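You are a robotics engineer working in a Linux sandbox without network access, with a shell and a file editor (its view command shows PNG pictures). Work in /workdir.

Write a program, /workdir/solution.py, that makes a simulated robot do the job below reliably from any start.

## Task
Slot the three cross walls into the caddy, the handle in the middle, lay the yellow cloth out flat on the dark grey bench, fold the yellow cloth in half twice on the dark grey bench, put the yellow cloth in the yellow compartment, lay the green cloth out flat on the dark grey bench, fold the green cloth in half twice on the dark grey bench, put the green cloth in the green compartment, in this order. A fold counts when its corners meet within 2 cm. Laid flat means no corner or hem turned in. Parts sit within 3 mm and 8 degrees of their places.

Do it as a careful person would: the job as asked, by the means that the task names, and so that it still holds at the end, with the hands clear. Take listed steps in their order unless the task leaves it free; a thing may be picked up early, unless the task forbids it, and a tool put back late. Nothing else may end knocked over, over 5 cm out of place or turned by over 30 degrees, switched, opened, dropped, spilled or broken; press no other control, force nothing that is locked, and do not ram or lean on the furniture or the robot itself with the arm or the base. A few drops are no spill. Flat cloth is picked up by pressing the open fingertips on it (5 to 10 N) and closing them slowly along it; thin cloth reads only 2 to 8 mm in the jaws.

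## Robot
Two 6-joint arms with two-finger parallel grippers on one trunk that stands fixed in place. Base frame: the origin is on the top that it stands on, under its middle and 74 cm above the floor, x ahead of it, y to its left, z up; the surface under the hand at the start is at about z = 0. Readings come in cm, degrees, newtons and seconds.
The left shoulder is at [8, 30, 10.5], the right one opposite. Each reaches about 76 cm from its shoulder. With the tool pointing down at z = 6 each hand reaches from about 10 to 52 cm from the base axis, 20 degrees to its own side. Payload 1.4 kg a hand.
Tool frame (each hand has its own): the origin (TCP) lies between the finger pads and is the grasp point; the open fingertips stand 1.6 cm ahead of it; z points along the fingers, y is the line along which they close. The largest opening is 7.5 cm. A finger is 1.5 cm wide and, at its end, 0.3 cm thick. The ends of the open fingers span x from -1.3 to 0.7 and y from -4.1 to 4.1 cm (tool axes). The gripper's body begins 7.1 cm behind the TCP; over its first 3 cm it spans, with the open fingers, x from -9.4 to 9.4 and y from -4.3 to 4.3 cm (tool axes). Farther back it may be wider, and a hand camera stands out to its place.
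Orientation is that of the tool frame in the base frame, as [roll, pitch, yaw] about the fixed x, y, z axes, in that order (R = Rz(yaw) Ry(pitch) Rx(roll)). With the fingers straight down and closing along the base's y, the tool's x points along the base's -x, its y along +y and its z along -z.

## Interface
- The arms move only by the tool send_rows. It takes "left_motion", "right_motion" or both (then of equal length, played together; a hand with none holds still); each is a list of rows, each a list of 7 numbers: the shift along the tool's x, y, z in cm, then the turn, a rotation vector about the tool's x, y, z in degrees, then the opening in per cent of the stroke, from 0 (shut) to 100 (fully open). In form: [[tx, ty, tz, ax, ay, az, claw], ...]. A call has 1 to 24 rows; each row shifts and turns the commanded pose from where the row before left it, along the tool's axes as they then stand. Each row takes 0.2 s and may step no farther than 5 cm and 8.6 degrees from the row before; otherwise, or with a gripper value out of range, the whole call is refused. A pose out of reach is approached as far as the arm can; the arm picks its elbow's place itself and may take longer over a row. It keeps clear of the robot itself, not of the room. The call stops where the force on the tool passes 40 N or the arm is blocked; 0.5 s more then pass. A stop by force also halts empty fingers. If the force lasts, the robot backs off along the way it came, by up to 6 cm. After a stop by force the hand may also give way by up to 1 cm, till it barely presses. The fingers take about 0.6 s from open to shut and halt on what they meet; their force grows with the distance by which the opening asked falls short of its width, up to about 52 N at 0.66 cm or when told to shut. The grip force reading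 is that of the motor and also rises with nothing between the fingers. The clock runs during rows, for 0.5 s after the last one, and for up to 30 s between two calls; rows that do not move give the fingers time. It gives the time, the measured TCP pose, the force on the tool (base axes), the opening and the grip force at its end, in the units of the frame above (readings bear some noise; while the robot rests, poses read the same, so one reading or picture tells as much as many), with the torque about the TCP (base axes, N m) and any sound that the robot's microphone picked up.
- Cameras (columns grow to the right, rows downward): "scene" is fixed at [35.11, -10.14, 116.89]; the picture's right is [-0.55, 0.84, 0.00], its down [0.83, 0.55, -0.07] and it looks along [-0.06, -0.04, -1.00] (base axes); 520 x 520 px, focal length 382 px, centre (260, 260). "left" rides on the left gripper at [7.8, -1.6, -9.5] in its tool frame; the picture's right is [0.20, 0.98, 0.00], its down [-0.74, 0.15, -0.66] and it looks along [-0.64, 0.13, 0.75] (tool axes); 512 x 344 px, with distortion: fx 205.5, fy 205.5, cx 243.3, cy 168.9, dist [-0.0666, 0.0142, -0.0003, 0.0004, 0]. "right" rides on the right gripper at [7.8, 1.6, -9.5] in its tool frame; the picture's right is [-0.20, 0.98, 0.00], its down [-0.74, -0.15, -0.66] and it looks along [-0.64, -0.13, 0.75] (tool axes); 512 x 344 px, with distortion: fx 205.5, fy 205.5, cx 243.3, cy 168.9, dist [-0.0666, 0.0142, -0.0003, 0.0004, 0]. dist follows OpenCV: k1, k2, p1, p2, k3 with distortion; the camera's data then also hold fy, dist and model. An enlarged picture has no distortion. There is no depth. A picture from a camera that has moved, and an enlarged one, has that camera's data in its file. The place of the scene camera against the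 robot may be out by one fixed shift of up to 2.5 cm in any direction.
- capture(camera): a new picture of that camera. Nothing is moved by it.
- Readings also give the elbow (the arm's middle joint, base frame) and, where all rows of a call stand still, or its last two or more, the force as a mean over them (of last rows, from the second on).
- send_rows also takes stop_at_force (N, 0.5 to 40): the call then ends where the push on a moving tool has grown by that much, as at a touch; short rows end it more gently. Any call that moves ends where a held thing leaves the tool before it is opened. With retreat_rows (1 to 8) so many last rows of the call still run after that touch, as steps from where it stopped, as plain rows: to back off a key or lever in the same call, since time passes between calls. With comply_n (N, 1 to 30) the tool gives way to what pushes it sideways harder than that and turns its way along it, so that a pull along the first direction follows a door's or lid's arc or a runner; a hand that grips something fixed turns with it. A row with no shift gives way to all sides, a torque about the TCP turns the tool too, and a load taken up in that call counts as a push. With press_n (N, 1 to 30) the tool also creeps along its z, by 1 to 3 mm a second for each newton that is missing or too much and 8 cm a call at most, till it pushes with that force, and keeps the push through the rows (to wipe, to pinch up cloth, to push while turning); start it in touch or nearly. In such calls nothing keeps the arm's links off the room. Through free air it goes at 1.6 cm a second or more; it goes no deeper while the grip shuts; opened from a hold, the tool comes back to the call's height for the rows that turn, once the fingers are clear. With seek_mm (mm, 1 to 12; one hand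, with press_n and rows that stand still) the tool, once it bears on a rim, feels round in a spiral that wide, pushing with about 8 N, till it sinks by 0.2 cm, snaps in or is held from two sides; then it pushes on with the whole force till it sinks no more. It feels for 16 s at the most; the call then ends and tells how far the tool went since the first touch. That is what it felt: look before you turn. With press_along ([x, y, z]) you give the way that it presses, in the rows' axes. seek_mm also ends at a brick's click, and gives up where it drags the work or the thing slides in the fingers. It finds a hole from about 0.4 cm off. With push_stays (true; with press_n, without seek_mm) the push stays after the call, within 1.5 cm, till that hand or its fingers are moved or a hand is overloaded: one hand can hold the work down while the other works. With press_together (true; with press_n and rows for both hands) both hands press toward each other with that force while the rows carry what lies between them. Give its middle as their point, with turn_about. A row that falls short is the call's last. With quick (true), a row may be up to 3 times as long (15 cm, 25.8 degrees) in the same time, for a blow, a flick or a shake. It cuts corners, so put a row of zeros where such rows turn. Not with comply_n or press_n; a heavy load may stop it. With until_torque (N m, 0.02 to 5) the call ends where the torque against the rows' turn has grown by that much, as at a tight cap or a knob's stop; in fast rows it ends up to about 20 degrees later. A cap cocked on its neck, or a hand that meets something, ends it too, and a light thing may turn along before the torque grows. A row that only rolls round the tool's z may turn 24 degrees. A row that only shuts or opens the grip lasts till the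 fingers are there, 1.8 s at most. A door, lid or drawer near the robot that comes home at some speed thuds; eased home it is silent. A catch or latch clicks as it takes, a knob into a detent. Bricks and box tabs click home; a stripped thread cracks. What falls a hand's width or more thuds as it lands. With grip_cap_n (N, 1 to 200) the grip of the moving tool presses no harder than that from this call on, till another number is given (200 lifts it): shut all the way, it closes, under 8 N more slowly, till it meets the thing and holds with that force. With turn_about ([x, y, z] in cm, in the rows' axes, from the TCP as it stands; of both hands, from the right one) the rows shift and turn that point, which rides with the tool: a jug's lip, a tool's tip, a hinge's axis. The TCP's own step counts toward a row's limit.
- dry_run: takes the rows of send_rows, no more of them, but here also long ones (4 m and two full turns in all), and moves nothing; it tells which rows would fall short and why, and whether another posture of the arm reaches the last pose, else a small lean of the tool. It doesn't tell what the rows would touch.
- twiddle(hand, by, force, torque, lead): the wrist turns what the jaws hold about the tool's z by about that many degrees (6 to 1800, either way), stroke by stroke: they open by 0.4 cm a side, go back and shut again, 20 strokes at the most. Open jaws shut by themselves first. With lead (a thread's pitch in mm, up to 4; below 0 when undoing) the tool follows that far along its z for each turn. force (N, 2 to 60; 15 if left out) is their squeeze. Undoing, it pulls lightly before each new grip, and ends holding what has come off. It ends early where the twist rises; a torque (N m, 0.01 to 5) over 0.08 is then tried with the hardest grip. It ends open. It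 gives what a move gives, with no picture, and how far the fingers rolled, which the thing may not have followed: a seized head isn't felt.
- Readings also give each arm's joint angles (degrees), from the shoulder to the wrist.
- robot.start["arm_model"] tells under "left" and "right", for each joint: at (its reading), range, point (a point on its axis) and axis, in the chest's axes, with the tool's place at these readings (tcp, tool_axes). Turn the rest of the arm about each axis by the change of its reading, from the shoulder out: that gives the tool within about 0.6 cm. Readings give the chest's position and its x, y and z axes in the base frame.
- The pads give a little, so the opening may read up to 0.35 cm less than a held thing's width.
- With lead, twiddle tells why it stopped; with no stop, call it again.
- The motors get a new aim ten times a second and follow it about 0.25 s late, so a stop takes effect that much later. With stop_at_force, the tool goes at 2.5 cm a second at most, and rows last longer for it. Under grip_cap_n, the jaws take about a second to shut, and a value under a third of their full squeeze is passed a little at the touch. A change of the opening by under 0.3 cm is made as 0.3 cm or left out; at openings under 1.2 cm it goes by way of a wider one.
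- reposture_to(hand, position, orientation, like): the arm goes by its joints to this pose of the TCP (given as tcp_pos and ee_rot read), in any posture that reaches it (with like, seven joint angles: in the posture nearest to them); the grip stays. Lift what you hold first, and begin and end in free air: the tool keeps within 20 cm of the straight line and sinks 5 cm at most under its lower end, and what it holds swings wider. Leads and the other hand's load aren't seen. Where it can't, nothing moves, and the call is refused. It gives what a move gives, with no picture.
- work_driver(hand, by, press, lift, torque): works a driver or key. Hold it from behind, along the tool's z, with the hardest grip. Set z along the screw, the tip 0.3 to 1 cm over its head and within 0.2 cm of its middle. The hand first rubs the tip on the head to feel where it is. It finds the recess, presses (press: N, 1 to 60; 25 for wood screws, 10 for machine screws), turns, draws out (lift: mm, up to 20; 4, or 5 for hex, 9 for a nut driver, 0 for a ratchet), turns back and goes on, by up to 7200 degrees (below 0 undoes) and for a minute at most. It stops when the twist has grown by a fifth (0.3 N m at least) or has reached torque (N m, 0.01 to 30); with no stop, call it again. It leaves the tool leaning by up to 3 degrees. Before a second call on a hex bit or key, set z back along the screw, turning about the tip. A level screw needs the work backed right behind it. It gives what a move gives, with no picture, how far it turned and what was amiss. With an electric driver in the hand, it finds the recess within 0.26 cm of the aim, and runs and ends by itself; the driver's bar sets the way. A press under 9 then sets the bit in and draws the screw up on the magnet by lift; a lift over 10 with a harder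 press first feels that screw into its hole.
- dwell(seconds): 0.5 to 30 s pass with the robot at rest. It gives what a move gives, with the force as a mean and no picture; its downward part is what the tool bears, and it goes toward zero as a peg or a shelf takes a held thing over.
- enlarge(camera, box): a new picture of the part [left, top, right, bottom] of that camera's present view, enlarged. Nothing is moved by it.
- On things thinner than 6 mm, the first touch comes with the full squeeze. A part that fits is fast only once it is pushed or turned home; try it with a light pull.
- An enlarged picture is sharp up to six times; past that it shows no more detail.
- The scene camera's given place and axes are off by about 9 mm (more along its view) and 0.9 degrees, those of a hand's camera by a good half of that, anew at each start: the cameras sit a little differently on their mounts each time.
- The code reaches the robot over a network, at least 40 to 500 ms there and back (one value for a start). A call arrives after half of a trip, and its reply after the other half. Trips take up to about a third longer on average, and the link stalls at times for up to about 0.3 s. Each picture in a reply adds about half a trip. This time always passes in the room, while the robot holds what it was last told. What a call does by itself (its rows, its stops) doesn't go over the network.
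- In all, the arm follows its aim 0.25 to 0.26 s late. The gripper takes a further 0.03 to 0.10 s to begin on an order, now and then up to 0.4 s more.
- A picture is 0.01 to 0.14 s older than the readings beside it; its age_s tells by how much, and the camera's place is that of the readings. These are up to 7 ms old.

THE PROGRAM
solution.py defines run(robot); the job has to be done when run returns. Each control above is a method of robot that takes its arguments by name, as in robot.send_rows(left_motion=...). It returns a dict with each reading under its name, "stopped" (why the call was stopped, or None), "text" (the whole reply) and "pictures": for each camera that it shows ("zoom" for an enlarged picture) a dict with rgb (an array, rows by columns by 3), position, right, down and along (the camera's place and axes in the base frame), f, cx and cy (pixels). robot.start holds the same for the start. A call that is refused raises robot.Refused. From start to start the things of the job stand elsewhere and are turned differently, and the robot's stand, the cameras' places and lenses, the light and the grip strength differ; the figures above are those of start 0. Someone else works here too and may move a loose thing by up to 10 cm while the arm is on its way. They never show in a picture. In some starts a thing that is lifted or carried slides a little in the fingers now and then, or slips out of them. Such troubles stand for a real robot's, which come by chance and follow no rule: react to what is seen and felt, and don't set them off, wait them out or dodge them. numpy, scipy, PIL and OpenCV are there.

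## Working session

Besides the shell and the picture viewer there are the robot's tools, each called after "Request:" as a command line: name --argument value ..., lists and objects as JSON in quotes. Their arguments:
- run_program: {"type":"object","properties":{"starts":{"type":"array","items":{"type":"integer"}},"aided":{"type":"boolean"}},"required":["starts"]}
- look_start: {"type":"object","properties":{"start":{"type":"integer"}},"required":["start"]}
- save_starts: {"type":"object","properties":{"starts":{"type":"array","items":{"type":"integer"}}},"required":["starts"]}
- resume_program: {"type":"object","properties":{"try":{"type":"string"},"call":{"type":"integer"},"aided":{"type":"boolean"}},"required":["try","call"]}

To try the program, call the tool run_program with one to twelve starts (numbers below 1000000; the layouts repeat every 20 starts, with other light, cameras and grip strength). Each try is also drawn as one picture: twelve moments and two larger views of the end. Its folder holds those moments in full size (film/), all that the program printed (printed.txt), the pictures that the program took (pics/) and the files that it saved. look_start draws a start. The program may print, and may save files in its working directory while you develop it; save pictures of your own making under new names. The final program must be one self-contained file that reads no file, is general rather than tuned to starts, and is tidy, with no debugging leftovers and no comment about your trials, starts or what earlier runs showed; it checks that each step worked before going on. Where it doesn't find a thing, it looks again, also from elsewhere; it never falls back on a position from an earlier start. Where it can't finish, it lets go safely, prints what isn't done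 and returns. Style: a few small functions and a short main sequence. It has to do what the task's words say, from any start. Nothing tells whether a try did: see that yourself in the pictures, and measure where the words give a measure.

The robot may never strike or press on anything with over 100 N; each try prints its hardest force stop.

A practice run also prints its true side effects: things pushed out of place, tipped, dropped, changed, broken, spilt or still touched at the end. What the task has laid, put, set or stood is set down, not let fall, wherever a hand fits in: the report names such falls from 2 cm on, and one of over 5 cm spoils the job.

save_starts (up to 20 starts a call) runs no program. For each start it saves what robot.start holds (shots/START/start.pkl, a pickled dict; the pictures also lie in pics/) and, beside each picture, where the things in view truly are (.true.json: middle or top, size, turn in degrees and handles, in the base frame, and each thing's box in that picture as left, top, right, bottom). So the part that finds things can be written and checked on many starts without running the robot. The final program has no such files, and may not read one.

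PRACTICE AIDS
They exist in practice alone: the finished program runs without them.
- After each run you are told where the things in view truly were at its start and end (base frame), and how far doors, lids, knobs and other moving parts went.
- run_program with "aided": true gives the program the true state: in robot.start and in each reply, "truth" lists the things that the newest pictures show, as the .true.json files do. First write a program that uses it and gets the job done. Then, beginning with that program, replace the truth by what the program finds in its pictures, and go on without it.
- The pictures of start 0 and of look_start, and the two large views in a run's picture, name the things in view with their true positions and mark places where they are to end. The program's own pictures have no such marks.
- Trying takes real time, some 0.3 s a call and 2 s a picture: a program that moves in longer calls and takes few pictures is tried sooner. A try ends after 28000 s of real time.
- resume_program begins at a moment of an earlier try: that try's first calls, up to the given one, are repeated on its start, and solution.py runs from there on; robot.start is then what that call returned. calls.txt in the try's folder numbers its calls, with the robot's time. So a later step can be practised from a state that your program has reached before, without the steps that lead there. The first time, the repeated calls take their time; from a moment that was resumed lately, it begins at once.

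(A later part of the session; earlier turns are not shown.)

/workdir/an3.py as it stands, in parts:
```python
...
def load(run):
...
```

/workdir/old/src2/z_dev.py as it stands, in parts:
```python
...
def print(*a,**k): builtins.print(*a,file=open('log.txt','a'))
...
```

```bash
cd /workdir && cat src/g_walls.py src/z_dev.py an3.py an4.py pics.py lg.sh
```

```text
# ---------------------------------------------------------------- the walls

HOVER, CARRY, WALL_OPENING = 4.6, 10.5, 2.6


def plan_grasp(cell, wall, goal):
    """The cost, the wall's pose, its goal and the hand's pose on it, for the best grasp that suits both; or None."""
    arm, found = cell.right, []
    depth = 3.7 if wall.high[:, 2].max() > 4 else 1.8
    for lean, offset, *flips in itertools.product(range(0, 46, 5), range(2, -7 if depth < 2 else -1, -2), (0, 180), (0, 180)):
        grasp = np.array([offset, 0, depth]), tool(0, lean)
        ends = [(body.origin, body.axes @ turn(flip * UP)) for body, flip in zip((wall, goal), flips)]
        poses = [carried(grasp, ORIGIN, end) for end in ends]
        margin = min(arm.margin(*raised(pose, height)) for pose in poses for height in (0, HOVER + 1))
        lenses = [arm.eye.carried(ORIGIN, pose).origin for pose in poses]
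        room = min(min(dist(lens, arm.base) - 9.8, cell.caddy.gap(lens) - 3) for lens in lenses)
        if margin > 4 and room > 0:
            found.append((lean + abs(offset) + 10 * max(2 - room, 0) + max(22 - margin, 0), *ends, grasp))
    return min(found, key=lambda plan: plan[0], default=None)


def grip(arm, holder, pose, look_at, opening, widths):
    """Close the fingers at `pose` on a part of `holder`, corrected by what `look_at` makes of the hand's picture."""
    arm.move(*arm.route(*raised(pose, HOVER), 12, opening))
    pose = carried(pose, holder.pose, look_at(look(arm)).pose)
    arm.move(*arm.route(*raised(pose, 2.5), 0)[-2:], step=2)
    arm.move(pose, step=1.3)
    settle(arm, tries=1)
    log(arm, 'before grip')  # dev
    arm.move((None, None, 0), (None, None, 0), grip=1.5)
    log(arm, 'gripped')  # dev
    if not widths[0] < arm.width < widths[1]:
        raise Lost('the fingers missed')
    return pose


def watch_slot(cell, goal):
    """Bring the left camera to where it sees the slot from the side, and find the caddy in its picture."""
    arm, corners = cell.left, np.r_[goal.corners(), goal.corners() + 7 * UP]
    arm.move(*arm.route(*viewpoint(arm, corners, lambda way: 2 * min(abs(way @ goal.axes[:, 1]), .7), clear=13), 13, 0))
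    cell.watched = cell.caddy
    for points, off in ((None, .6), (np.r_[corners + 5 * X, corners - 5 * X], .15)):
        view = look(arm, points)
        cell.watched, share = fit(view, cell.watched, freedoms(view.origin, off * np.eye(3), 2 * off * np.eye(3)), cell.screens())
        note(f'   watch share {share:.2f} {cell.watched.origin - cell.caddy.origin} {turn_of(cell.watched.axes @ cell.caddy.axes.T)}')  # dev
        keep(view, [cell.watched], cell.screens())  # dev


def sight_wall(cell, wall, caddy, doubt=1.):
    """The wall, which is in or over the caddy, where the left camera shows it along its length and in height."""
    corners = np.r_[wall.corners() + doubt * UP, wall.corners() * [1, 1, 0]]
    view = look(cell.left, np.r_[corners + 4 * X, corners - 4 * X])
    others = [wall.carried(caddy.pose, cell.watched.pose), *cell.screens()]
    fits = [fit(view, cell.watched, on_bench(cell.watched, off, off), others) for off in (.04, .4)]
    cell.watched, caddy_share = fits[fits[1][1] > 1.15 * fits[0][1]]
    keep(view, [cell.watched], others)  # dev
    view = view.carried(cell.watched.pose, caddy.pose)
    along, across, up = wall.axes.T
    ways = freedoms(cell.right.pose[0], [.6 * doubt * along, .03 * across, .4 * doubt * up], [2.5 * doubt * across, .2 * up])
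    found, share = fit(view, wall, ways, [caddy, *cell.screens()])
    note(f'   shares {fits[0][1]:.2f} {fits[1][1]:.2f} {share:.2f} moved {(found.origin - wall.origin) @ wall.axes} {turn_of(wall.axes.T @ found.axes)}')  # dev
    keep(view, [found], [caddy] + cell.screens())  # dev
    if share < SEEN:
        raise Lost('the wall is not to be seen')
    return found


def in_plane(wall, goal):
    """The wall, put in the plane of its slot."""
    tip, axes = carried(wall.pose, goal.pose, ORIGIN)
    return wall.placed(*carried((tip * [1, 0, 1], turn(turn_of(axes) * Y)), ORIGIN, goal.pose))


def offset_of(wall, goal):
    """How far the wall's worse end is from its goal along its length, across it and in height."""
    return np.abs([(wall.point(end, 0, 0) - goal.point(end, 0, 0)) @ goal.axes for end in (-10, 10)]).max(0)


def align_wall(cell, wall, goal):
    """Bring the held wall right over its slot; gives the wall in the hand's axes and the caddy as the hand sees it."""
    arm = cell.right
    for attempt in range(5):
        caddy, pose = cell.locate(look(arm), cell.caddy, [wall.carried(ORIGIN, arm.pose)]), arm.pose
        if attempt < 2:
            wall = sight_wall(cell, wall.carried(ORIGIN, pose), caddy, 2.5 if attempt == 0 else 1).carried(pose, ORIGIN)
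        held, over = wall.carried(ORIGIN, pose), goal.placed(*raised(goal.carried(cell.caddy.pose, caddy.pose).pose, HOVER))
        note(f'  align off {offset_of(held, over)} true {true_wall(cell, goal)}')  # dev
        if attempt and (offset_of(held, over) < (.25, .2, .6)).all():
            break
        arm.move(carried(pose, held.pose, over.pose), step=1.5, spin=3)
        settle(arm, within=.1, tries=2)
    return wall, caddy


def enter_slot(cell, wall, seat, caddy, drift):
    """Lower the held wall, swaying it across the slot's mouth; tells whether both its ends went in."""
    arm, across = cell.right, seat.axes[:, 1]
    tip, axes = carried(ORIGIN, wall.pose, seat.pose)
    arm.move((tip + 2 * UP - drift * across, axes), step=.5)
    log(arm, 'mouth')  # dev
    arm.move(*[(tip + height * UP + (sway - drift) * across,)
               for height, sway in ((1.9, .45), (1.8, -.45), (1.7, .45), (1.6, -.45), (1.3, 0), (.9, 0))], step=.4)
    log(arm, 'half down')  # dev
    if arm.pose[0][2] > tip[2] + 2.1:
        return False
    seen = sight_wall(cell, in_plane(wall.carried(ORIGIN, arm.pose), seat), caddy)
    note(f'  half off {offset_of(seen, seat)} {(seen.origin - seat.origin) @ seat.axes} true {true_wall(cell, seat)}')  # dev
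    return offset_of(seen, seat)[2] < 2.1


def sink_wall(cell, wall, goal, seat):
    """Let the wall sink in its slots; while one end stays up, shift it toward the other. Tells whether it is home."""
    arm = cell.right
    for _ in range(4):
        arm.move((None, None, WALL_OPENING), (), raised(carried(ORIGIN, wall.pose, seat.pose), .4), grip=1)
        caddy = cell.locate(look(arm), cell.caddy, [seat])
        seat = goal.carried(cell.caddy.pose, caddy.pose)
        seen = sight_wall(cell, seat.placed(*raised(seat.pose, .4)), caddy, 1.2)
        back, front = (seen.point(end, 0, 0)[2] - seat.origin[2] for end in (-9, 9))
        note(f'  sunk {back:.2f} {front:.2f} {(seen.origin - seat.origin) @ seat.axes} true {true_wall(cell, seat)}')  # dev
        if max(back, front) < .5:
            return True
        arm.move(raised(carried(ORIGIN, wall.pose, seat.pose), .4))
        arm.move((None, None, 0), (), grip=1.5)
        arm.move((arm.aim[0] + .8 * np.sign(back - front) * seat.axes[:, 0],), (), step=.2)
    return False


def seat_wall(cell, wall, goal):
    """Bring the held wall (given in the hand's axes) home in its slot."""
    arm, drift = cell.right, 0.
    for _ in range(9):
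        wall, caddy = align_wall(cell, wall, goal)
        seat = goal.carried(cell.caddy.pose, caddy.pose)
        if enter_slot(cell, wall, seat, caddy, drift) and sink_wall(cell, wall, goal, seat):
            return
        held = wall.carried(ORIGIN, arm.pose)
        seat = goal.carried(cell.caddy.pose, cell.locate(look(arm), cell.caddy, [held]).pose)
        drift = np.clip(drift + .6 * (held.origin - seat.origin) @ seat.axes[:, 1], -.35, .35)
        note(f'  stuck drift {drift:.2f} true {true_wall(cell, goal)}')  # dev
        tip, axes = carried(ORIGIN, wall.pose, seat.pose)
        arm.move((tip + 2 * UP, axes), (tip + (HOVER + 1) * UP,), step=1)
    raise Trouble('a wall does not go down in its slot')


def choose_wall(cell, index):
    """The place in the rest of a wall for this slot, and the plan for it; an awkward rest is set straight first."""
    for attempt in range(2):
        plans = {place: plan for place in cell.waiting if bool(place) == bool(index)
                 if (plan := plan_grasp(cell, PLACES[place].placed(cell.rest.point(0, place, .5), cell.rest.axes), cell.slot(index)))}
        if plans:
            return min(plans.items(), key=lambda item: item[1][0])
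        if attempt or not index:
            raise Trouble('no grasp suits both the rest and the slot')
        place = at([30, cell.caddy.origin[1] - 25])
        move_rest(cell, place, [angle for angle in range(0, 360, 20)
                                if plan_grasp(cell, END_WALL.placed(place + .5 * UP, turn(angle * UP)), cell.slot(index))])


def slot_wall(cell, index):
    """Take a wall from the rest and put it in this slot."""
    arm = cell.right
    place, (_, start, end, grasp) = choose_wall(cell, index)
    note(f'== slot {index} place {place} grasp {grasp[0]} lean {np.degrees(np.arcsin(grasp[1][0, 2])):.0f}')  # dev
    goal = cell.slot(index).placed(*end)
    pose = grip(arm, cell.rest, carried(grasp, ORIGIN, start), lambda view: cell.locate(view, cell.rest, [cell.caddy]),
                WALL_OPENING, (.25, .7))
    watch_slot(cell, goal)
    cell.waiting.remove(place)
    cell.rest = rest_with(cell.waiting).placed(*cell.rest.pose)
    arm.move(raised(pose, HOVER), step=1.5)
    arm.move(*arm.route(*raised(carried(grasp, ORIGIN, end), HOVER + 3), grasp[0][2] + CARRY), step=2.5, spin=5)
    seat_wall(cell, goal.carried(carried(grasp, ORIGIN, end), ORIGIN), goal)
    arm.move(raised(arm.aim, 6), step=2)
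    cell.slotted.append(index)
    note(f'  released {true_wall(cell, goal)}')  # dev


def move_rest(cell, place, angles=range(0, 360, 15)):
    """Carry the rest, by one of its rails, to this place and one of these angles."""
    arm, rest, found = cell.right, cell.rest, []
    for rail, yaw, lean, goal in itertools.product((-4.8, 4.8), (-90, 90), (0, 10, 20), [turn(a * UP) for a in angles]):
        grasp = np.array([rail, 0, .75]), tool(yaw, lean)
        poses = [carried(grasp, ORIGIN, end) for end in (rest.pose, (place, goal))]
        margin = min(arm.margin(*pose) for pose in poses)
        room = min(min(dist(pose[0], arm.base) - 6, dist(arm.eye.carried(ORIGIN, pose).origin, arm.base)) for pose in poses)
        rolls = [arm.attitude(*pose)[2] for pose in poses]
        found.append((min(margin, 6) + min(room, 14) - lean / 10 - np.ptp(rolls) / 90, len(found), *poses))
    _, _, start, end = max(found)
    note(f'== move rest {start[0]} {arm.attitude(*start)} -> {end[0]} {arm.attitude(*end)}')  # dev
    pose = grip(arm, rest, start, lambda view: cell.locate(view, rest, [cell.caddy]), 3.6, (1.2, 2))
    arm.move(*arm.route(*raised(end, 1), 3.3), step=2, spin=4)
    arm.move(raised(end, -.1), step=.8)
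    arm.move((None, None, 3.6), (None, None, 3.6), raised(end, 6), step=2, grip=1)
    cell.rest = upright(cell.locate(look(arm), rest.carried(start, end), [cell.caddy]))
import time, pickle, builtins, traceback
np.set_printoptions(precision=2, suppress=True, linewidth=200)
T0=time.time(); DEV={'n':0,'truth':{},'t':0,'calls':0}
def note(*a): builtins.print(*a,file=open('log.txt','a'))
def A(*v): return np.array(v,float)
class Spy:
    def __init__(s,robot): s.r=robot; s.start=robot.start; s.Refused=robot.Refused; s.see(robot.start)
    def see(s,r):
        if r.get('truth') is not None and r.get('pictures'): DEV['truth']=r['truth']
        DEV['t']=r.get('t',DEV['t'])
    def __getattr__(s,k):
        def f(**kw):
            DEV['calls']+=1
            r=getattr(s.r,k)(**kw); s.see(r)
            if r.get('stopped'): note('   STOP',DEV['calls'],str(r['stopped'])[:150])
            if 'out of reach' in r.get('text',''): note('   TEXT',DEV['calls'],[l[:500] for l in r['text'].split('\n') if 'reach' in l])
            return r
        return f
def log(a,what=''):
    p,R=a.pose
    note(f"  {what} {a.name[0]} t={DEV['t']} c={DEV['calls']} real={time.time()-T0:.0f} tip={p} d={p-a.aim[0]} dR={turn_of(R@a.aim[1].T).round(1)} F={a.read('wrist_force')} w={a.width}")
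def things(name): return [t for t in DEV['truth'] if t['name']==name]
def true_wall(cell,goal):
    W=things('end wall')+things('handle wall'); C=things('cloth caddy')
    if not W or not C: return None
    w=min(W,key=lambda t:dist(t['centre'],goal.origin)); c=C[0]; R=turn(wrap(c['yaw']-90,180)*UP)
    d=(A(*w['centre'])-at(c['centre']))@R; d[0]=wrap(d[0],PITCH); d[2]-=.5+w['size'][2]/2
    return f"{d} yaw {wrap(w['yaw']-c['yaw'],180):.0f} tilt {w['tilt']} z {w['foot_top_z']} caddy {c['centre'][:2]} {c['yaw']}"
def keep_image(im,tag=''):
    DEV['n']+=1; cv2.imwrite(f"k{DEV['n']:03d}_{DEV['calls']}{tag}.jpg",np.ascontiguousarray(im[...,::-1]))
def keep(v,bodies,others=()):
    im=v.rgb.copy()
    for b in bodies:
        for u in outline(v,b,list(others),.4)[1]:
            x,y=u.round().astype(int); im[y,x]=(255,0,255)
    keep_image(im)
def safe(f,*a,**k):
    try: return f(*a,**k)
    except Trouble as e: note('   TROUBLE',e)
def true_cloth(cell,colour,patch=None):
    T=things(colour+' cloth'); C=things('cloth caddy') or [DEV.get('cad')]
    if not T: return 'unseen'
    c=DEV['cad']=C[0]; t=T[0]
    P=np.array([carried((A(*p),np.eye(3)),(at(c['centre']),turn(wrap(c['yaw']-90,180)*UP)),cell.caddy.pose)[0] for p in t['own_corners']])
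    D=sorted(np.linalg.norm(a-b) for a,b in itertools.combinations(P,2))
    s=f"TRUE open {t['lies_open']} top {t['top_z']} d {A(*D).round(1)} corners {' '.join(str(p.round(1)) for p in P)}"
    if patch is not None and D[0]>20: s+=f" err {A(*[min(dist(p,q) for p in P) for q in patch.corners]).round(1)}"
    return s
def keep_patch(v,patch):
    g=ground_grid(patch.origin-22,patch.origin+22,.11)[::-1,::-1]; im=v.sample(g)
    for c in patch.corners: cv2.circle(im,tuple(int(x) for x in ((g[0,0]-c)[1::-1]/.11)),3,(255,0,255),1)
    keep_image(im,'c')
class _P(pickle.Pickler):
    def persistent_id(s,o):
        if isinstance(o,type) and globals().get(o.__name__) is o: return o.__name__
        if isinstance(o,Spy): return 'ROBOT'
def _new(c): return c.__new__(c)
class _P2(_P):
    def reducer_override(s,o):
        if not isinstance(o,type) and globals().get(type(o).__name__) is type(o): return (object.__new__,(type(o),),o.__dict__)
        return NotImplemented
def mark(cell,name,**extra):
    note(f"## {name} call {DEV['calls']+DEV.get('base',0)} t={DEV['t']}")
    with open(f'cp_{name}.pkl','wb') as f: _P2(f).dump((cell,extra,DEV['calls']+DEV.get('base',0),DEV.get('cad')))
def restore(robot,run,name):
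    spy=Spy(robot)
    class U(pickle.Unpickler):
        def persistent_load(s,k): return spy if k=='ROBOT' else globals()[k]
    import glob
    cell,extra,DEV['base'],DEV['cad']=U(open(f'/workdir/runs/{run}/cp_{name}.pkl','rb')).load()
    for a in cell.arms: a.__dict__.setdefault('push',0.)
    DEV["cell"]=cell; return cell,extra
def true_corners(cell,colour):
    T=things(colour+' cloth'); C=things('cloth caddy') or [DEV.get('cad')]
    if not T: return None
    c=DEV['cad']=C[0]
    return np.array([carried((A(*p),np.eye(3)),(at(c['centre']),turn(wrap(c['yaw']-90,180)*UP)),cell.caddy.pose)[0] for p in T[0]['own_corners']])
def zoom(arm,tag):
    p=arm.pose[0]; keep_image(look(arm,np.array([p+A(x,y,z) for x in (-7,7) for y in (-4,4) for z in (-3,3)])).rgb,tag)
def tr(tag,frame,arms=(),close=False):
    import json
    cell=DEV['cell']; colour=DEV['colour']
    for a in arms:
        if close and len(arms)>1: zoom(a,tag[:2]+a.name[0])
        else: keep_image(look(a).rgb,tag[:2]+a.name[0])
    if not things(colour+' cloth'): cell.overhead()
    P=true_corners(cell,colour)
    if P is None: return note('  ',tag,'unseen')
    T=turn(frame[1]*UP); P=(P-at(frame[0]))@T
    D=sorted(np.linalg.norm(a-b) for a,b in itertools.combinations(P,2))
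    note(f"   {tag:8s} w {A(*[a.width for a in cell.arms])} d {A(*D).round(1)} P {' '.join(str(p.round(1)) for p in P)}")
    d=dict(tag=tag,stage=DEV.get('stage'),colour=colour,par=DEV.get('par'),n=DEV['n'],P=P,tips=[(a.pose[0]-at(frame[0]))@T for a in cell.arms],w=[a.width for a in cell.arms],top=things(colour+' cloth')[0]['top_z'])
    open('rec.jsonl','a').write(json.dumps(d,default=lambda o:np.round(o,2).tolist())+'\n')
def resume(robot,runs):
    import glob,re
    t=robot.start['t']; c=[]
    for r in runs:
        for f in glob.glob(f'/workdir/runs/{r}_start*/log.txt'):
            for m in re.finditer(r'^## (\S+) call (\d+) t=(\S+)',open(f).read(),re.M): c.append((abs(float(m[3])-t),f.split('/')[-2],m[1]))
    _,run,name=min(c); note('resumed',run,name,t,_)
    cell,extra=restore(robot,run,name); DEV['colour']='green' if 'green' in name else 'yellow'
    return cell,extra,run,name
import json,glob,sys,numpy as np,itertools
np.set_printoptions(precision=1,suppress=True,linewidth=200)
def load(run):
    for f in sorted(glob.glob(f'runs/{run}_start*/rec.jsonl')):
        G={}
        k=0
        for l in open(f):
            d=json.loads(l); d['P']=np.array(d['P'])
            if d['tag']=='before': k+=1
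            G.setdefault((k,d['colour'],d['stage']),{})[d['tag']]=d
        for key,g in G.items(): yield f.split('/')[1][9:],key[1],key[2],g
def s(a): return ' '.join(f'{x:5.1f}' for x in np.ravel(a))
if __name__=='__main__':
  for st,c,stage,g in load(sys.argv[1]):
    if stage!=sys.argv[2] or 'before' not in g: continue
    P=g['before']['P']; o=np.lexsort((-P[:,1],-np.sign(P[:,0]))) 
    print(st,c,g['before']['par'],'n',g['before']['n'])
    for t in sys.argv[3].split(','):
        if t in g: d=g[t]; print(f'  {t:8s}','|'.join(s(p) for p in d['P'][o]),' T',s(d['tips'][0]),'|',s(d['tips'][1]),'w',d['w'])
from an3 import *
for stage in ('once','twice'):
  print(stage,'st col low tilt back grip inset | w | moved corner rel. tips at down: opened, swept, done(dx,dz) | err(x,y) vs static')
  for st,c,sg,g in load(sys.argv[1]):
    if sg!=stage or 'pinched' not in g: continue
    P=g['before']['P']; far=[i for i in np.argsort(-P[:,0])[:2]]; near=[i for i in np.argsort(-P[:,0])[2:]]
    key=(lambda i:-P[i,1]) if stage=='once' else (lambda i:0)
    far.sort(key=key); near.sort(key=key)
    par=g['before']['par']; line=f"{st:>2s} {c[0]} "+' '.join(f'{v:g}' for v in par.values())
    line=line.ljust(26)+f"w{g['pinched']['w'][0]:.2f} {g['pinched']['w'][1]:.2f}"
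    if stage=='twice':
        line+=f" F1 {np.linalg.norm(P[far[0]]-P[far[1]]):.1f} {np.linalg.norm(P[near[0]]-P[near[1]]):.1f}"
    if 'done' in g:
        line+=f" >{g['down']['w'][1]:.2f}"
        for k,i in enumerate(far):
            T=g['down']['tips'][k if stage=='once' else 1]
            line+=' |'+','.join(f"{g[t]['P'][i,0]-T[0]:5.1f}{g[t]['P'][i,2]:4.1f}" for t in ('opened','swept','done'))
            Q=g['done']['P']; e=Q[i]-(Q[near[k]] if stage=='once' else Q[near].mean(0)); line+=f" e{e[0]:5.1f}{e[1]:5.1f}"
    print(line)
# pics.py RUN stage tag offset(s) : montage of kept pictures at record n+offset
from an3 import *
import cv2,os
run,stage,tag=sys.argv[1:4]; pat=sys.argv[4]; cols=int(sys.argv[5]); sc=float(sys.argv[6]); only=sys.argv[7].split(',') if len(sys.argv)>7 else None
ims=[]
for st,c,sg,g in load(run):
    if sg!=stage or tag not in g or (only and st+c[0] not in only): continue
    for p in pat.split(','):
        fs=[f for f in sorted(glob.glob(f'runs/{run}_start{st}/k*{p}.jpg')) if int(os.path.basename(f)[1:4])<=g[tag]['n']]
        im=cv2.resize(cv2.imread(fs[-1]),None,fx=sc,fy=sc,interpolation=cv2.INTER_AREA); cv2.putText(im,st+c[0],(3,14),0,.5,(255,0,255),1); ims.append(im)
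h,w=max(i.shape[0] for i in ims),max(i.shape[1] for i in ims)
M=np.zeros(((len(ims)+cols-1)//cols*h,cols*w,3),np.uint8)
for k,i in enumerate(ims): M[k//cols*h:k//cols*h+i.shape[0],k%cols*w:k%cols*w+i.shape[1]]=i
cv2.imwrite('v/m.png',M)
# lg.sh RUN STARTS PATTERN [WIDTH]
for s in $2; do echo "--- $s"; grep -v "^  File\|^    [a-z~^]\|^      *[~^]\|Traceback" runs/$1_start$s/log.txt | grep -- "$3" | sed 's/ real=[0-9]*//; s/  */ /g; s/\[ /[/g; s/ \]/]/g' | cut -c1-${4:-200}; done
```

```bash
cd /workdir && for s in 20 21 28 31; do echo "=== $s"; tail -n 25 runs/057_start$s/log.txt | cut -c1-230; done
```

```text
=== 20
== slot 0 place 0 grasp [0.  0.  3.7] lean 20
   locate share 0.43 moved [ 0.3  -0.23 -0.02] [ 0.1   0.15 -0.14]
  before grip r t=37.5 c=19 real=58 tip=[ 28.7  -15.27   4.06] d=[ 0.17  0.14 -0.11] dR=[ 0.2 -0.3  0.2] F=[-0.7 -1.3 -0.3] w=2.6
  gripped r t=39.2 c=20 real=60 tip=[ 28.72 -15.31   4.05] d=[ 0.19  0.1  -0.12] dR=[ 0.2 -0.3  0.1] F=[0.4 0.3 1.1] w=0.42
   watch share 0.29 [ 0.23 -0.74 -0.83] [ 0.45  0.81 -0.13]
   watch share 0.41 [ 0.25 -0.38 -0.66] [0.44 0.65 0.12]
   locate share 0.55 moved [-0.21  0.11  0.28] [0.28 0.01 0.  ]
   shares 0.36 0.36 0.11 moved [-0.23  0.   -0.2 ] [-0.   -3.26 -0.01]
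Traceback (most recent call last):
  File "solution.py", line 1419, in run
    for index in (0,1,-1): mark(cell,f'wall{index}'); slot_wall(cell,index)
                                                      ~~~~~~~~~^^^^^^^^^^^^
  File "solution.py", line 960, in slot_wall
    seat_wall(cell, goal.carried(carried(grasp, ORIGIN, end), ORIGIN), goal)
    ~~~~~~~~~^^^^^^^^^^^^^^^^^^^^^^^^^^^^^^^^^^^^^^^^^^^^^^^^^^^^^^^^^^^^^^^
  File "solution.py", line 920, in seat_wall
    wall, caddy = align_wall(cell, wall, goal)
                  ~~~~~~~~~~^^^^^^^^^^^^^^^^^^
  File "solution.py", line 872, in align_wall
    wall = sight_wall(cell, wall.carried(ORIGIN, pose), caddy, 2.5 if attempt == 0 else 1).carried(pose, ORIGIN)
           ~~~~~~~~~~^^^^^^^^^^^^^^^^^^^^^^^^^^^^^^^^^^^^^^^^^^^^^^^^^^^^^^^^^^^^^^^^^^^^^
  File "solution.py", line 851, in sight_wall
    raise Lost('the wall is not to be seen')
<run_path>.Lost: the wall is not to be seen

=== 21
## wall1 call 50 t=84.5
== slot 1 place 3.2 grasp [-6.   0.   1.8] lean 35
   locate share 0.59 moved [0.08 0.31 0.38] [-0.06  0.15  0.12]
  before grip r t=94.9 c=55 real=139 tip=[16.6  -9.4   2.62] d=[-0.02  0.26 -0.07] dR=[ 0.6 -0.1  0.1] F=[-0.2 -2.5  0.1] w=2.62
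  gripped r t=96.5 c=56 real=140 tip=[16.6  -9.36  2.62] d=[-0.02  0.3  -0.07] dR=[ 0.6 -0.1  0.2] F=[ 0.3 -3.5  0.1] w=0.41
   watch share 0.63 [0.02 0.08 0.12] [ 0.12 -0.01  0.42]
   watch share 0.56 [0.01 0.05 0.13] [ 0.03 -0.07  0.37]
   locate share 0.03 moved [0.59 2.   0.36] [ 0.15  0.11 -1.77]
Traceback (most recent call last):
  File "solution.py", line 1419, in run
    for index in (0,1,-1): mark(cell,f'wall{index}'); slot_wall(cell,index)
                                                      ~~~~~~~~~^^^^^^^^^^^^
  File "solution.py", line 960, in slot_wall
    seat_wall(cell, goal.carried(carried(grasp, ORIGIN, end), ORIGIN), goal)
    ~~~~~~~~~^^^^^^^^^^^^^^^^^^^^^^^^^^^^^^^^^^^^^^^^^^^^^^^^^^^^^^^^^^^^^^^
  File "solution.py", line 920, in seat_wall
    wall, caddy = align_wall(cell, wall, goal)
                  ~~~~~~~~~~^^^^^^^^^^^^^^^^^^
  File "solution.py", line 870, in align_wall
    caddy, pose = cell.locate(look(arm), cell.caddy, [wall.carried(ORIGIN, arm.pose)]), arm.pose
                  ~~~~~~~~~~~^^^^^^^^^^^^^^^^^^^^^^^^^^^^^^^^^^^^^^^^^^^^^^^^^^^^^^^^^
  File "solution.py", line 746, in locate
    raise Lost('a part is not where it was')
<run_path>.Lost: a part is not where it was

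=== 28
## wall1 call 43 t=70.5
== slot 1 place 3.2 grasp [-4.   0.   1.8] lean 25
   locate share 0.63 moved [ 0.11 -0.15  0.17] [-0.27 -0.01 -0.25]
  before grip r t=78.0 c=48 real=113 tip=[ 15.71 -13.32   2.32] d=[ 0.03  0.19 -0.14] dR=[0.4 0.2 0. ] F=[-0.4 -1.8 -1.3] w=2.61
  gripped r t=79.3 c=49 real=114 tip=[ 15.7  -13.25   2.31] d=[ 0.02  0.26 -0.15] dR=[0.4 0.1 0.1] F=[-0.3 -1.8  0.3] w=0.4
   watch share 0.75 [-0.01  0.14  0.1 ] [ 0.01 -0.18  0.28]
   watch share 0.60 [0.   0.09 0.08] [-0.1  -0.19  0.22]
   locate share 0.01 moved [0.67 0.71 0.02] [ 0.    0.01 -0.78]
Traceback (most recent call last):
  File "solution.py", line 1419, in run
    for index in (0,1,-1): mark(cell,f'wall{index}'); slot_wall(cell,index)
                                                      ~~~~~~~~~^^^^^^^^^^^^
  File "solution.py", line 960, in slot_wall
    seat_wall(cell, goal.carried(carried(grasp, ORIGIN, end), ORIGIN), goal)
    ~~~~~~~~~^^^^^^^^^^^^^^^^^^^^^^^^^^^^^^^^^^^^^^^^^^^^^^^^^^^^^^^^^^^^^^^
  File "solution.py", line 920, in seat_wall
    wall, caddy = align_wall(cell, wall, goal)
                  ~~~~~~~~~~^^^^^^^^^^^^^^^^^^
  File "solution.py", line 870, in align_wall
    caddy, pose = cell.locate(look(arm), cell.caddy, [wall.carried(ORIGIN, arm.pose)]), arm.pose
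                  ~~~~~~~~~~~^^^^^^^^^^^^^^^^^^^^^^^^^^^^^^^^^^^^^^^^^^^^^^^^^^^^^^^^^
  File "solution.py", line 746, in locate
    raise Lost('a part is not where it was')
<run_path>.Lost: a part is not where it was

=== 31
   ironed   w [2.97 3.04] d [0.9 1.5 1.5 3.6 3.6 3.8] P [-15.6  -5.    0.5] [-11.8  -5.3   0.2] [-12.4  -6.7   0.1] [-12.4  -6.5   1. ]
   swept    w [2.97 3.04] d [1.  1.5 1.6 3.6 3.6 3.8] P [-15.6  -5.    0.5] [-11.8  -5.3   0.2] [-12.4  -6.7   0.1] [-12.4  -6.5   1.1]
   ironed   w [2.97 3.04] d [0.5 1.4 1.5 3.4 3.6 3.8] P [-15.6  -5.1   0.5] [-11.8  -5.3   0.2] [-12.4  -6.7   0.1] [-12.5  -6.5   0.6]
  see green at [ 24.15 -17.36] 10.4 size [16.62 15.57] area 207 TRUE open 0.29 top 3.6 d [0.5 1.4 1.5 3.4 3.6 3.8] corners [ 16.8 -23.2   0.5] [ 20.6 -23.2   0.2] [ 20.1 -24.6   0.1] [ 20.  -24.4   0.6]
   done     w [2.97 3.04] d [0.5 1.4 1.5 3.4 3.6 3.8] P [-15.6  -5.1   0.5] [-11.8  -5.3   0.2] [-12.4  -6.7   0.1] [-12.5  -6.5   0.6]
## greentwice call 301 t=480.7
PAR in {'low': 1.5, 'tilt': 0, 'flat': 1, 'shift': 1, 'depth': 4.2, 'spread': 0.6, 'inset': 7}
  touch r t=488.6 c=305 real=648 tip=[ 24.04 -17.49   0.3 ] d=[-0.1  -0.13  0.2 ] dR=[0.1 0.  0.2] F=[0.2 0.6 6.9] w=7.5
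  level 0.30 push 8.0 r t=490.0 c=306 real=652 tip=[ 24.06 -17.5    0.25] d=[-0.08 -0.14  0.15] dR=[0.1 0.  0.2] F=[-1.2  1.  13.1] w=7.5
  level -0.19 push 8.0 r t=490.8 c=307 real=654 tip=[ 24.02 -17.41   0.25] d=[-0.12 -0.05  0.18] dR=[0.7 0.1 0.5] F=[-0.3 -2.4 12. ] w=7.5
  level -0.07 push 8.0 r t=491.6 c=308 real=656 tip=[ 24.1  -17.47   0.24] d=[-0.04 -0.12  0.2 ] dR=[0.3 0.1 0.3] F=[ 1.4  1.  12.3] w=7.5
  swivelled 80 r t=498.7 c=310 real=680 tip=[ 23.65 -14.78   0.54] d=[1.28 2.04 0.5 ] dR=[ 5.4 -2.3 -0.6] F=[ 3.5  3.  14.4] w=7.48
  see green at [ 23.33 -16.8 ] 67.6 size [16.81 15.55] area 212 TRUE open 0.3 top 2.9 d [1.3 1.9 2.4 2.8 3.4 4.7] corners [ 25.  -26.4   0.4] [ 26.3 -23.3   0.2] [ 27.  -24.4   0.1] [ 28.7 -23.5   0.2]
   before   w [2.97 5.5 ] d [1.3 1.9 2.4 2.8 3.4 4.7] P [-8.3 -5.2  0.4] [-4.9 -5.2  0.2] [-5.6 -6.3  0.1] [-4.2 -7.5  0.2]
  touch r t=518.6 c=320 real=704 tip=[ 25.5  -11.73   0.25] d=[ 0.15 -0.15  0.15] dR=[-0.5 -0.3 -0.2] F=[1.  0.  7.2] w=5.5
  level 0.40 push 8.0 r t=520.0 c=321 real=708 tip=[ 25.52 -11.77   0.18] d=[ 0.17 -0.19  0.08] dR=[-0.6 -0.4 -0.3] F=[ 1.5 -0.1 14.8] w=5.5
  level 0.26 push 8.0 r t=521.0 c=322 real=711 tip=[ 25.54 -11.77   0.16] d=[ 0.19 -0.19  0.09] dR=[ 0.1 -0.4 -0.6] F=[-0.5 -1.4 11.5] w=5.5
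  level -0.16 push 8.0 r t=521.8 c=323 real=713 tip=[ 25.54 -11.76   0.13] d=[ 0.19 -0.18  0.09] dR=[-0.1 -0.2 -0.4] F=[-1.1 -2.6  9.3] w=5.5
  level -0.07 push 8.0 r t=522.6 c=324 real=715 tip=[ 25.58 -11.82   0.14] d=[ 0.22 -0.24  0.13] dR=[-0.5 -0.  -0.5] F=[0.6 0.6 9.8] w=5.5
   STOP 325 stopped in row 12 (right hand): the held thing left the tool; the commanded pose is now the measured one
  pinched r t=527.8 c=327 real=732 tip=[ 25.22 -12.79   0.34] d=[-0.02  0.11  0.02] dR=[0.2 0.  0. ] F=[0.1 0.9 1.4] w=0.22
   pinched  w [2.97 0.22] d [1.3 2.  2.8 3.  3.3 4.9] P [-8.8 -3.6  0.3] [-5.5 -4.2  0.2] [-6.3 -5.2  0.1] [-5.2 -7.   0.1]
   laid     w [2.97 0.22] d [1.8 2.  2.3 2.9 3.4 4.4] P [-9.1 -4.3  2.5] [-6.5 -5.5  0.7] [-8.3 -6.4  0.6] [-6.2 -7.2  1. ]
   done     w [2.97 2.95] d [1.7 2.  2.2 2.9 3.3 4.3] P [-9.1 -4.3  2.4] [-6.5 -5.5  0.7] [-8.3 -6.4  0.6] [-6.3 -7.2  0.9]
## greenin call 337 t=546.2
```

```bash
cd /workdir && cat > an5.py <<'E'
from an3 import *
for stage in ('once','twice'):
  print(stage,'st col low tilt flat shift depth spread inset | w | moved corner rel. tips at down: opened, swept, done(dx,dz) | err(x,y) vs static')
  for st,c,sg,g in load(sys.argv[1]):
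    if sg!=stage or 'pinched' not in g: continue
    P=g['before']['P']; far=[i for i in np.argsort(-P[:,0])[:2]]; near=[i for i in np.argsort(-P[:,0])[2:]]
    key=(lambda i:-P[i,1]) if stage=='once' else (lambda i:0)
    far.sort(key=key); near.sort(key=key)
    par=g['before']['par']; line=f"{st:>2s} {c[0]} "+' '.join(f'{v:g}' for v in par.values())
    line=line.ljust(30)+f"w{g['pinched']['w'][0]:.2f} {g['pinched']['w'][1]:.2f}"
    if stage=='twice':
        line+=f" F1 {np.linalg.norm(P[far[0]]-P[far[1]]):.1f} {np.linalg.norm(P[near[0]]-P[near[1]]):.1f}"
    if 'done' in g:
        line+=f" >{g['down']['w'][1]:.2f}"
        for k,i in enumerate(far):
            T=g['down']['tips'][k if stage=='once' else 1]
            line+=' |'+','.join(f"{g[t]['P'][i,0]-T[0]:5.1f}{g[t]['P'][i,2]:4.1f}" for t in ('opened','swept','done'))
            Q=g['done']['P']; e=Q[i]-(Q[near[k]] if stage=='once' else Q[near].mean(0)); line+=f" e{e[0]:5.1f}{e[1]:5.1f}"
        if stage=='twice': line+=f" max {max(np.linalg.norm(a-b) for a in Q for b in Q):.1f}"
    print(line)
E
python3 an5.py 057
```

```text
once st col low tilt flat shift depth spread inset | w | moved corner rel. tips at down: opened, swept, done(dx,dz) | err(x,y) vs static
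22 y 1.5 18 1 1 4.2 0.6 2.5   w0.22 0.22 >0.22 | -1.8 2.1, -2.6 1.6, -3.3 1.1 e  0.7 -0.9 | -1.7 2.4, -3.1 1.6, -3.7 0.8 e -0.3  0.2
22 g 1 0 0 1 4.2 0.6 2.5      w0.22 0.19 >0.19 |  0.9 0.9, -2.6 0.5, -4.7 1.9 e -0.0 -0.5 |  1.4 0.4, -1.5 0.1, -2.2 2.3 e  2.5  0.4
23 y 1 0 1 1 4.2 0.6 2.5      w0.17 0.20 >0.20 | -2.1 1.7, -3.0 0.8, -2.7 1.4 e  1.0 -2.0 | -1.8 2.1, -3.1 0.9, -3.1 0.7 e  0.7 -0.9
23 g 1 0 0 1 4.2 0.6 2.5      w0.25 0.17 >0.17 |  0.1 1.8, -3.1 1.0, -0.9 2.0 e  7.4 -0.4 |  2.5 1.0, -0.6 0.5, -2.1 1.6 e -1.1 -0.1
24 y 1.5 0 0 0 4.2 0.6 2.5    w0.20 0.20 >0.20 |  1.2 1.2, -4.4 1.7, -5.0 1.7 e  0.1 -1.3 |  1.6 0.5, -0.8 1.1, -4.4 1.8 e -0.3 -0.8
24 g 1.5 18 1 1 4.2 0.6 2.5   w0.23 0.23 >0.23 | -1.1 4.0, -3.9 1.8, -3.9 1.8 e  0.9 -1.2 | -2.0 2.8, -3.8 0.6, -3.8 0.7 e -0.2  0.0
25 y 1.5 18 0 1 4.2 0.6 2.5   w0.17 0.22 >0.22 | -2.9 4.1, -5.5 1.7, -6.1 1.6 e  0.0 -0.9 | -0.6 4.2, -5.4 0.6, -5.5 0.5 e -1.6  0.4
25 g 1.5 0 1 1 4.2 0.6 2.5    w0.17 0.22 >0.22 | -2.7 2.0, -3.9 1.3, -4.3 0.5 e  0.7 -0.5 | -1.9 3.7, -4.4 1.5, -4.7 1.0 e -0.6  0.7
26 y 1 18 0 1 4.2 0.6 2.5     w0.18 0.19 >0.19 |  0.2 0.4, -2.0 0.3, -7.3 0.2 e -0.0 -0.5 |  2.1 0.3,  2.6 0.2, -3.2 0.8 e -0.8 -0.2
26 g 1 0 1 1 4.2 0.6 2.5      w0.19 0.19 >0.19 | -2.1 3.8, -5.7 0.2, -5.9 0.2 e  2.1 -0.6 | -2.0 2.3, -3.4 0.4, -3.4 0.3 e -0.3  0.5
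27 y 1.5 18 1 1 4.2 0.6 2.5   w0.18 0.22 >0.22 | -1.7 2.5, -2.9 1.7, -3.6 1.1 e  0.6 -0.6 | -2.2 2.1, -3.4 1.1, -3.7 1.0 e  0.0  0.2
27 g 1 18 0 1 4.2 0.6 2.5     w0.18 0.24 >0.24 | -2.4 1.7, -3.2 0.9, -3.3 0.6 e  0.0 -0.2 | -1.0 4.4, -5.8 0.2, -6.0 0.5 e -1.8  0.8
29 y 1 18 1 1 4.2 0.6 2.5     w0.22 0.19 >0.19 | -1.8 2.4, -2.9 1.6, -3.4 1.2 e  1.0 -0.7 | -2.3 1.8, -3.1 1.1, -3.3 0.9 e  0.2  0.3
29 g 1.5 0 0 1 4.2 0.6 2.5    w0.19 0.26 >0.22 |  0.7 1.1, -2.6 1.1, -5.4 1.6 e -0.8 -0.6 |  0.9 0.5, -0.6 0.1, -6.6 0.7 e -2.4  0.5
30 y 1 18 1 1 4.2 0.6 2.5     w0.22 0.19 >0.19 | -2.8 1.8, -3.3 1.5, -3.6 1.1 e  1.0 -0.6 | -2.2 2.0, -3.3 1.0, -3.4 0.8 e  0.1  0.3
30 g 1 0 0 1 4.2 0.6 2.5      w0.19 0.19 >0.19 | -2.4 1.8, -3.6 0.7, -3.8 0.5 e  0.2  0.0 | -0.1 4.5, -5.5 0.6, -5.4 1.0 e -1.4  0.7
31 g 1 18 1 0 4.2 0.6 2.5     w0.22 0.20 >0.20 | -0.6 3.0, -3.8 1.0, -4.0 0.7 e  1.5 -0.8 |  0.1 3.1, -3.3 1.0, -3.3 0.9 e  0.4  0.6
twice st col low tilt flat shift depth spread inset | w | moved corner rel. tips at down: opened, swept, done(dx,dz) | err(x,y) vs static
22 y 1.5 0 0 0 4.8 0.6 5.5    w3.01 0.42 F1 0.7 1.5 >0.42 |  2.7 1.2, -5.6 1.6, -5.9 0.8 e -0.6 -0.5 |  2.1 4.5, -8.7 0.2, -8.7 0.1 e -3.4  3.0 max 4.8
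22 g 1.5 0 0 0 4.2 0.6 5.5    w3.04 0.48 F1 2.4 1.8 >0.48 |  0.2 2.2, -3.9 1.6, -4.2 1.3 e  0.8  2.7 | -0.6 2.4, -5.4 0.5, -5.4 0.3 e -0.4  0.8 max 3.6
23 y 1 0 1 0 4.2 0.6 5.5      w2.97 0.22 F1 1.5 2.6 >0.22 | -2.9 3.3, -4.8 0.3, -4.9 0.3 e -0.3  3.9 | -1.4 0.7, -1.5 0.8, -1.6 0.5 e  3.0 -0.8 max 5.8
23 g 1 18 0 1 4.8 0.6 5.5     w2.94 0.31 F1 3.0 9.7 >0.28 | -0.5 3.7,-12.5 3.0,-13.0 2.9 e -0.8 -3.0 | -1.6 4.2,-13.0 0.2,-13.6 0.2 e -1.4 -1.9 max 10.6
24 y 1.5 18 1 0 4.2 0.6 7     w2.96 0.20 F1 1.7 2.1 >0.20 | -4.7 2.6, -8.8 0.6, -9.4 0.5 e -0.4  0.1 |  4.8 0.6, -1.4 1.9, -2.3 3.0 e  6.6  0.8 max 7.6
24 g 1.5 0 0 1 4.2 0.6 7      w3.00 0.20 F1 0.6 2.2 >0.20 |  2.4 2.1, -4.6 1.6, -4.8 0.8 e  1.0  0.7 |  0.6 2.2, -6.2 0.9, -6.3 0.6 e -0.5  0.6 max 1.8
25 y 1.5 18 1 0 4.2 0.6 7     w3.02 0.22 F1 1.6 1.7 >0.22 | -0.4 3.6, -2.6 1.0, -2.7 0.8 e  2.8  2.4 | -2.7 1.7, -3.0 1.0, -3.2 0.7 e  2.3  0.5 max 3.8
25 g 1 0 0 1 4.2 0.6 5.5      w3.00 0.50 F1 1.4 0.9 >0.48 | -3.5 2.1, -4.0 0.7, -4.1 0.5 e  1.4 -0.2 | -3.6 2.3, -4.5 0.1, -4.5 0.1 e  1.0 -1.0 max 1.6
26 y 1.5 0 0 1 4.2 0.6 5.5    w2.98 0.77 F1 1.0 0.5 >0.25 | -5.0 3.3, -5.8 0.1, -5.9 0.1 e -2.0 -0.2 | -3.0 2.5, -3.4 0.3, -3.4 0.3 e  0.5  0.3 max 2.5
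26 g 1.5 0 1 1 4.2 0.6 7      w3.02 0.30 F1 0.6 2.0 >0.28 | -0.1 3.8, -4.2 1.3, -4.3 1.0 e -0.2  0.5 | -0.5 3.1, -4.6 0.4, -4.6 0.4 e -0.5 -0.5 max 1.3
27 y 1.5 18 1 1 4.2 0.6 5.5   w2.94 0.32 F1 0.6 1.3 >0.30 | 12.6 0.1, 12.6 0.1, 12.6 0.1 e 18.6 -1.2 | -2.9 0.4, -2.9 0.4, -2.9 0.3 e  3.2  2.6 max 18.9
27 g 1 0 1 1 4.2 0.6 5.5      w2.98 0.30 F1 2.0 0.6 >0.34 | -1.8 3.3, -3.8 1.2, -3.8 1.5 e  0.7  0.8 | -3.4 2.6, -4.3 0.3, -4.4 0.3 e  0.0 -0.6 max 1.9
29 y 1.5 18 1 1 4.8 0.6 7     w2.94 0.32 F1 0.7 1.7 >0.29 |  3.5 2.7, -2.1 0.5, -2.2 0.4 e  2.1 -0.3 | -3.5 1.2, -3.6 0.5, -3.7 0.3 e  0.5 -0.0 max 2.8
29 g 1 18 0 0 4.2 0.6 5.5     w2.98 0.45 F1 2.4 1.8 >0.45 | -1.1 2.3, -3.9 1.2, -4.0 1.0 e  2.1  1.2 | -3.4 1.9, -4.8 0.3, -4.8 0.3 e  1.2  2.5 max 3.3
30 y 1.5 0 1 1 4.2 0.6 5.5    w3.05 0.32 F1 0.5 1.4 >0.32 | -1.3 0.6, -2.2 0.1, -2.2 0.1 e  2.7 -0.8 | -4.0 1.3, -4.5 0.3, -4.6 0.3 e  0.3  2.3 max 3.9
30 g 1.5 18 1 1 4.2 0.6 5.5   w3.00 0.49 F1 1.8 0.5 >0.46 | -3.2 2.0, -3.5 1.0, -3.6 0.7 e  1.2  0.6 | -4.4 0.3, -4.4 0.3, -4.4 0.3 e  0.3  2.3 max 2.4
31 g 1.5 0 0 0 4.8 0.6 5.5    w2.97 0.24 F1 1.0 1.8 >0.24 |  3.0 1.0, -4.8 1.1, -4.9 0.6 e -0.4 -0.5 | -4.3 3.7, -8.0 0.5, -8.0 0.5 e -3.5  0.9 max 3.8
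```

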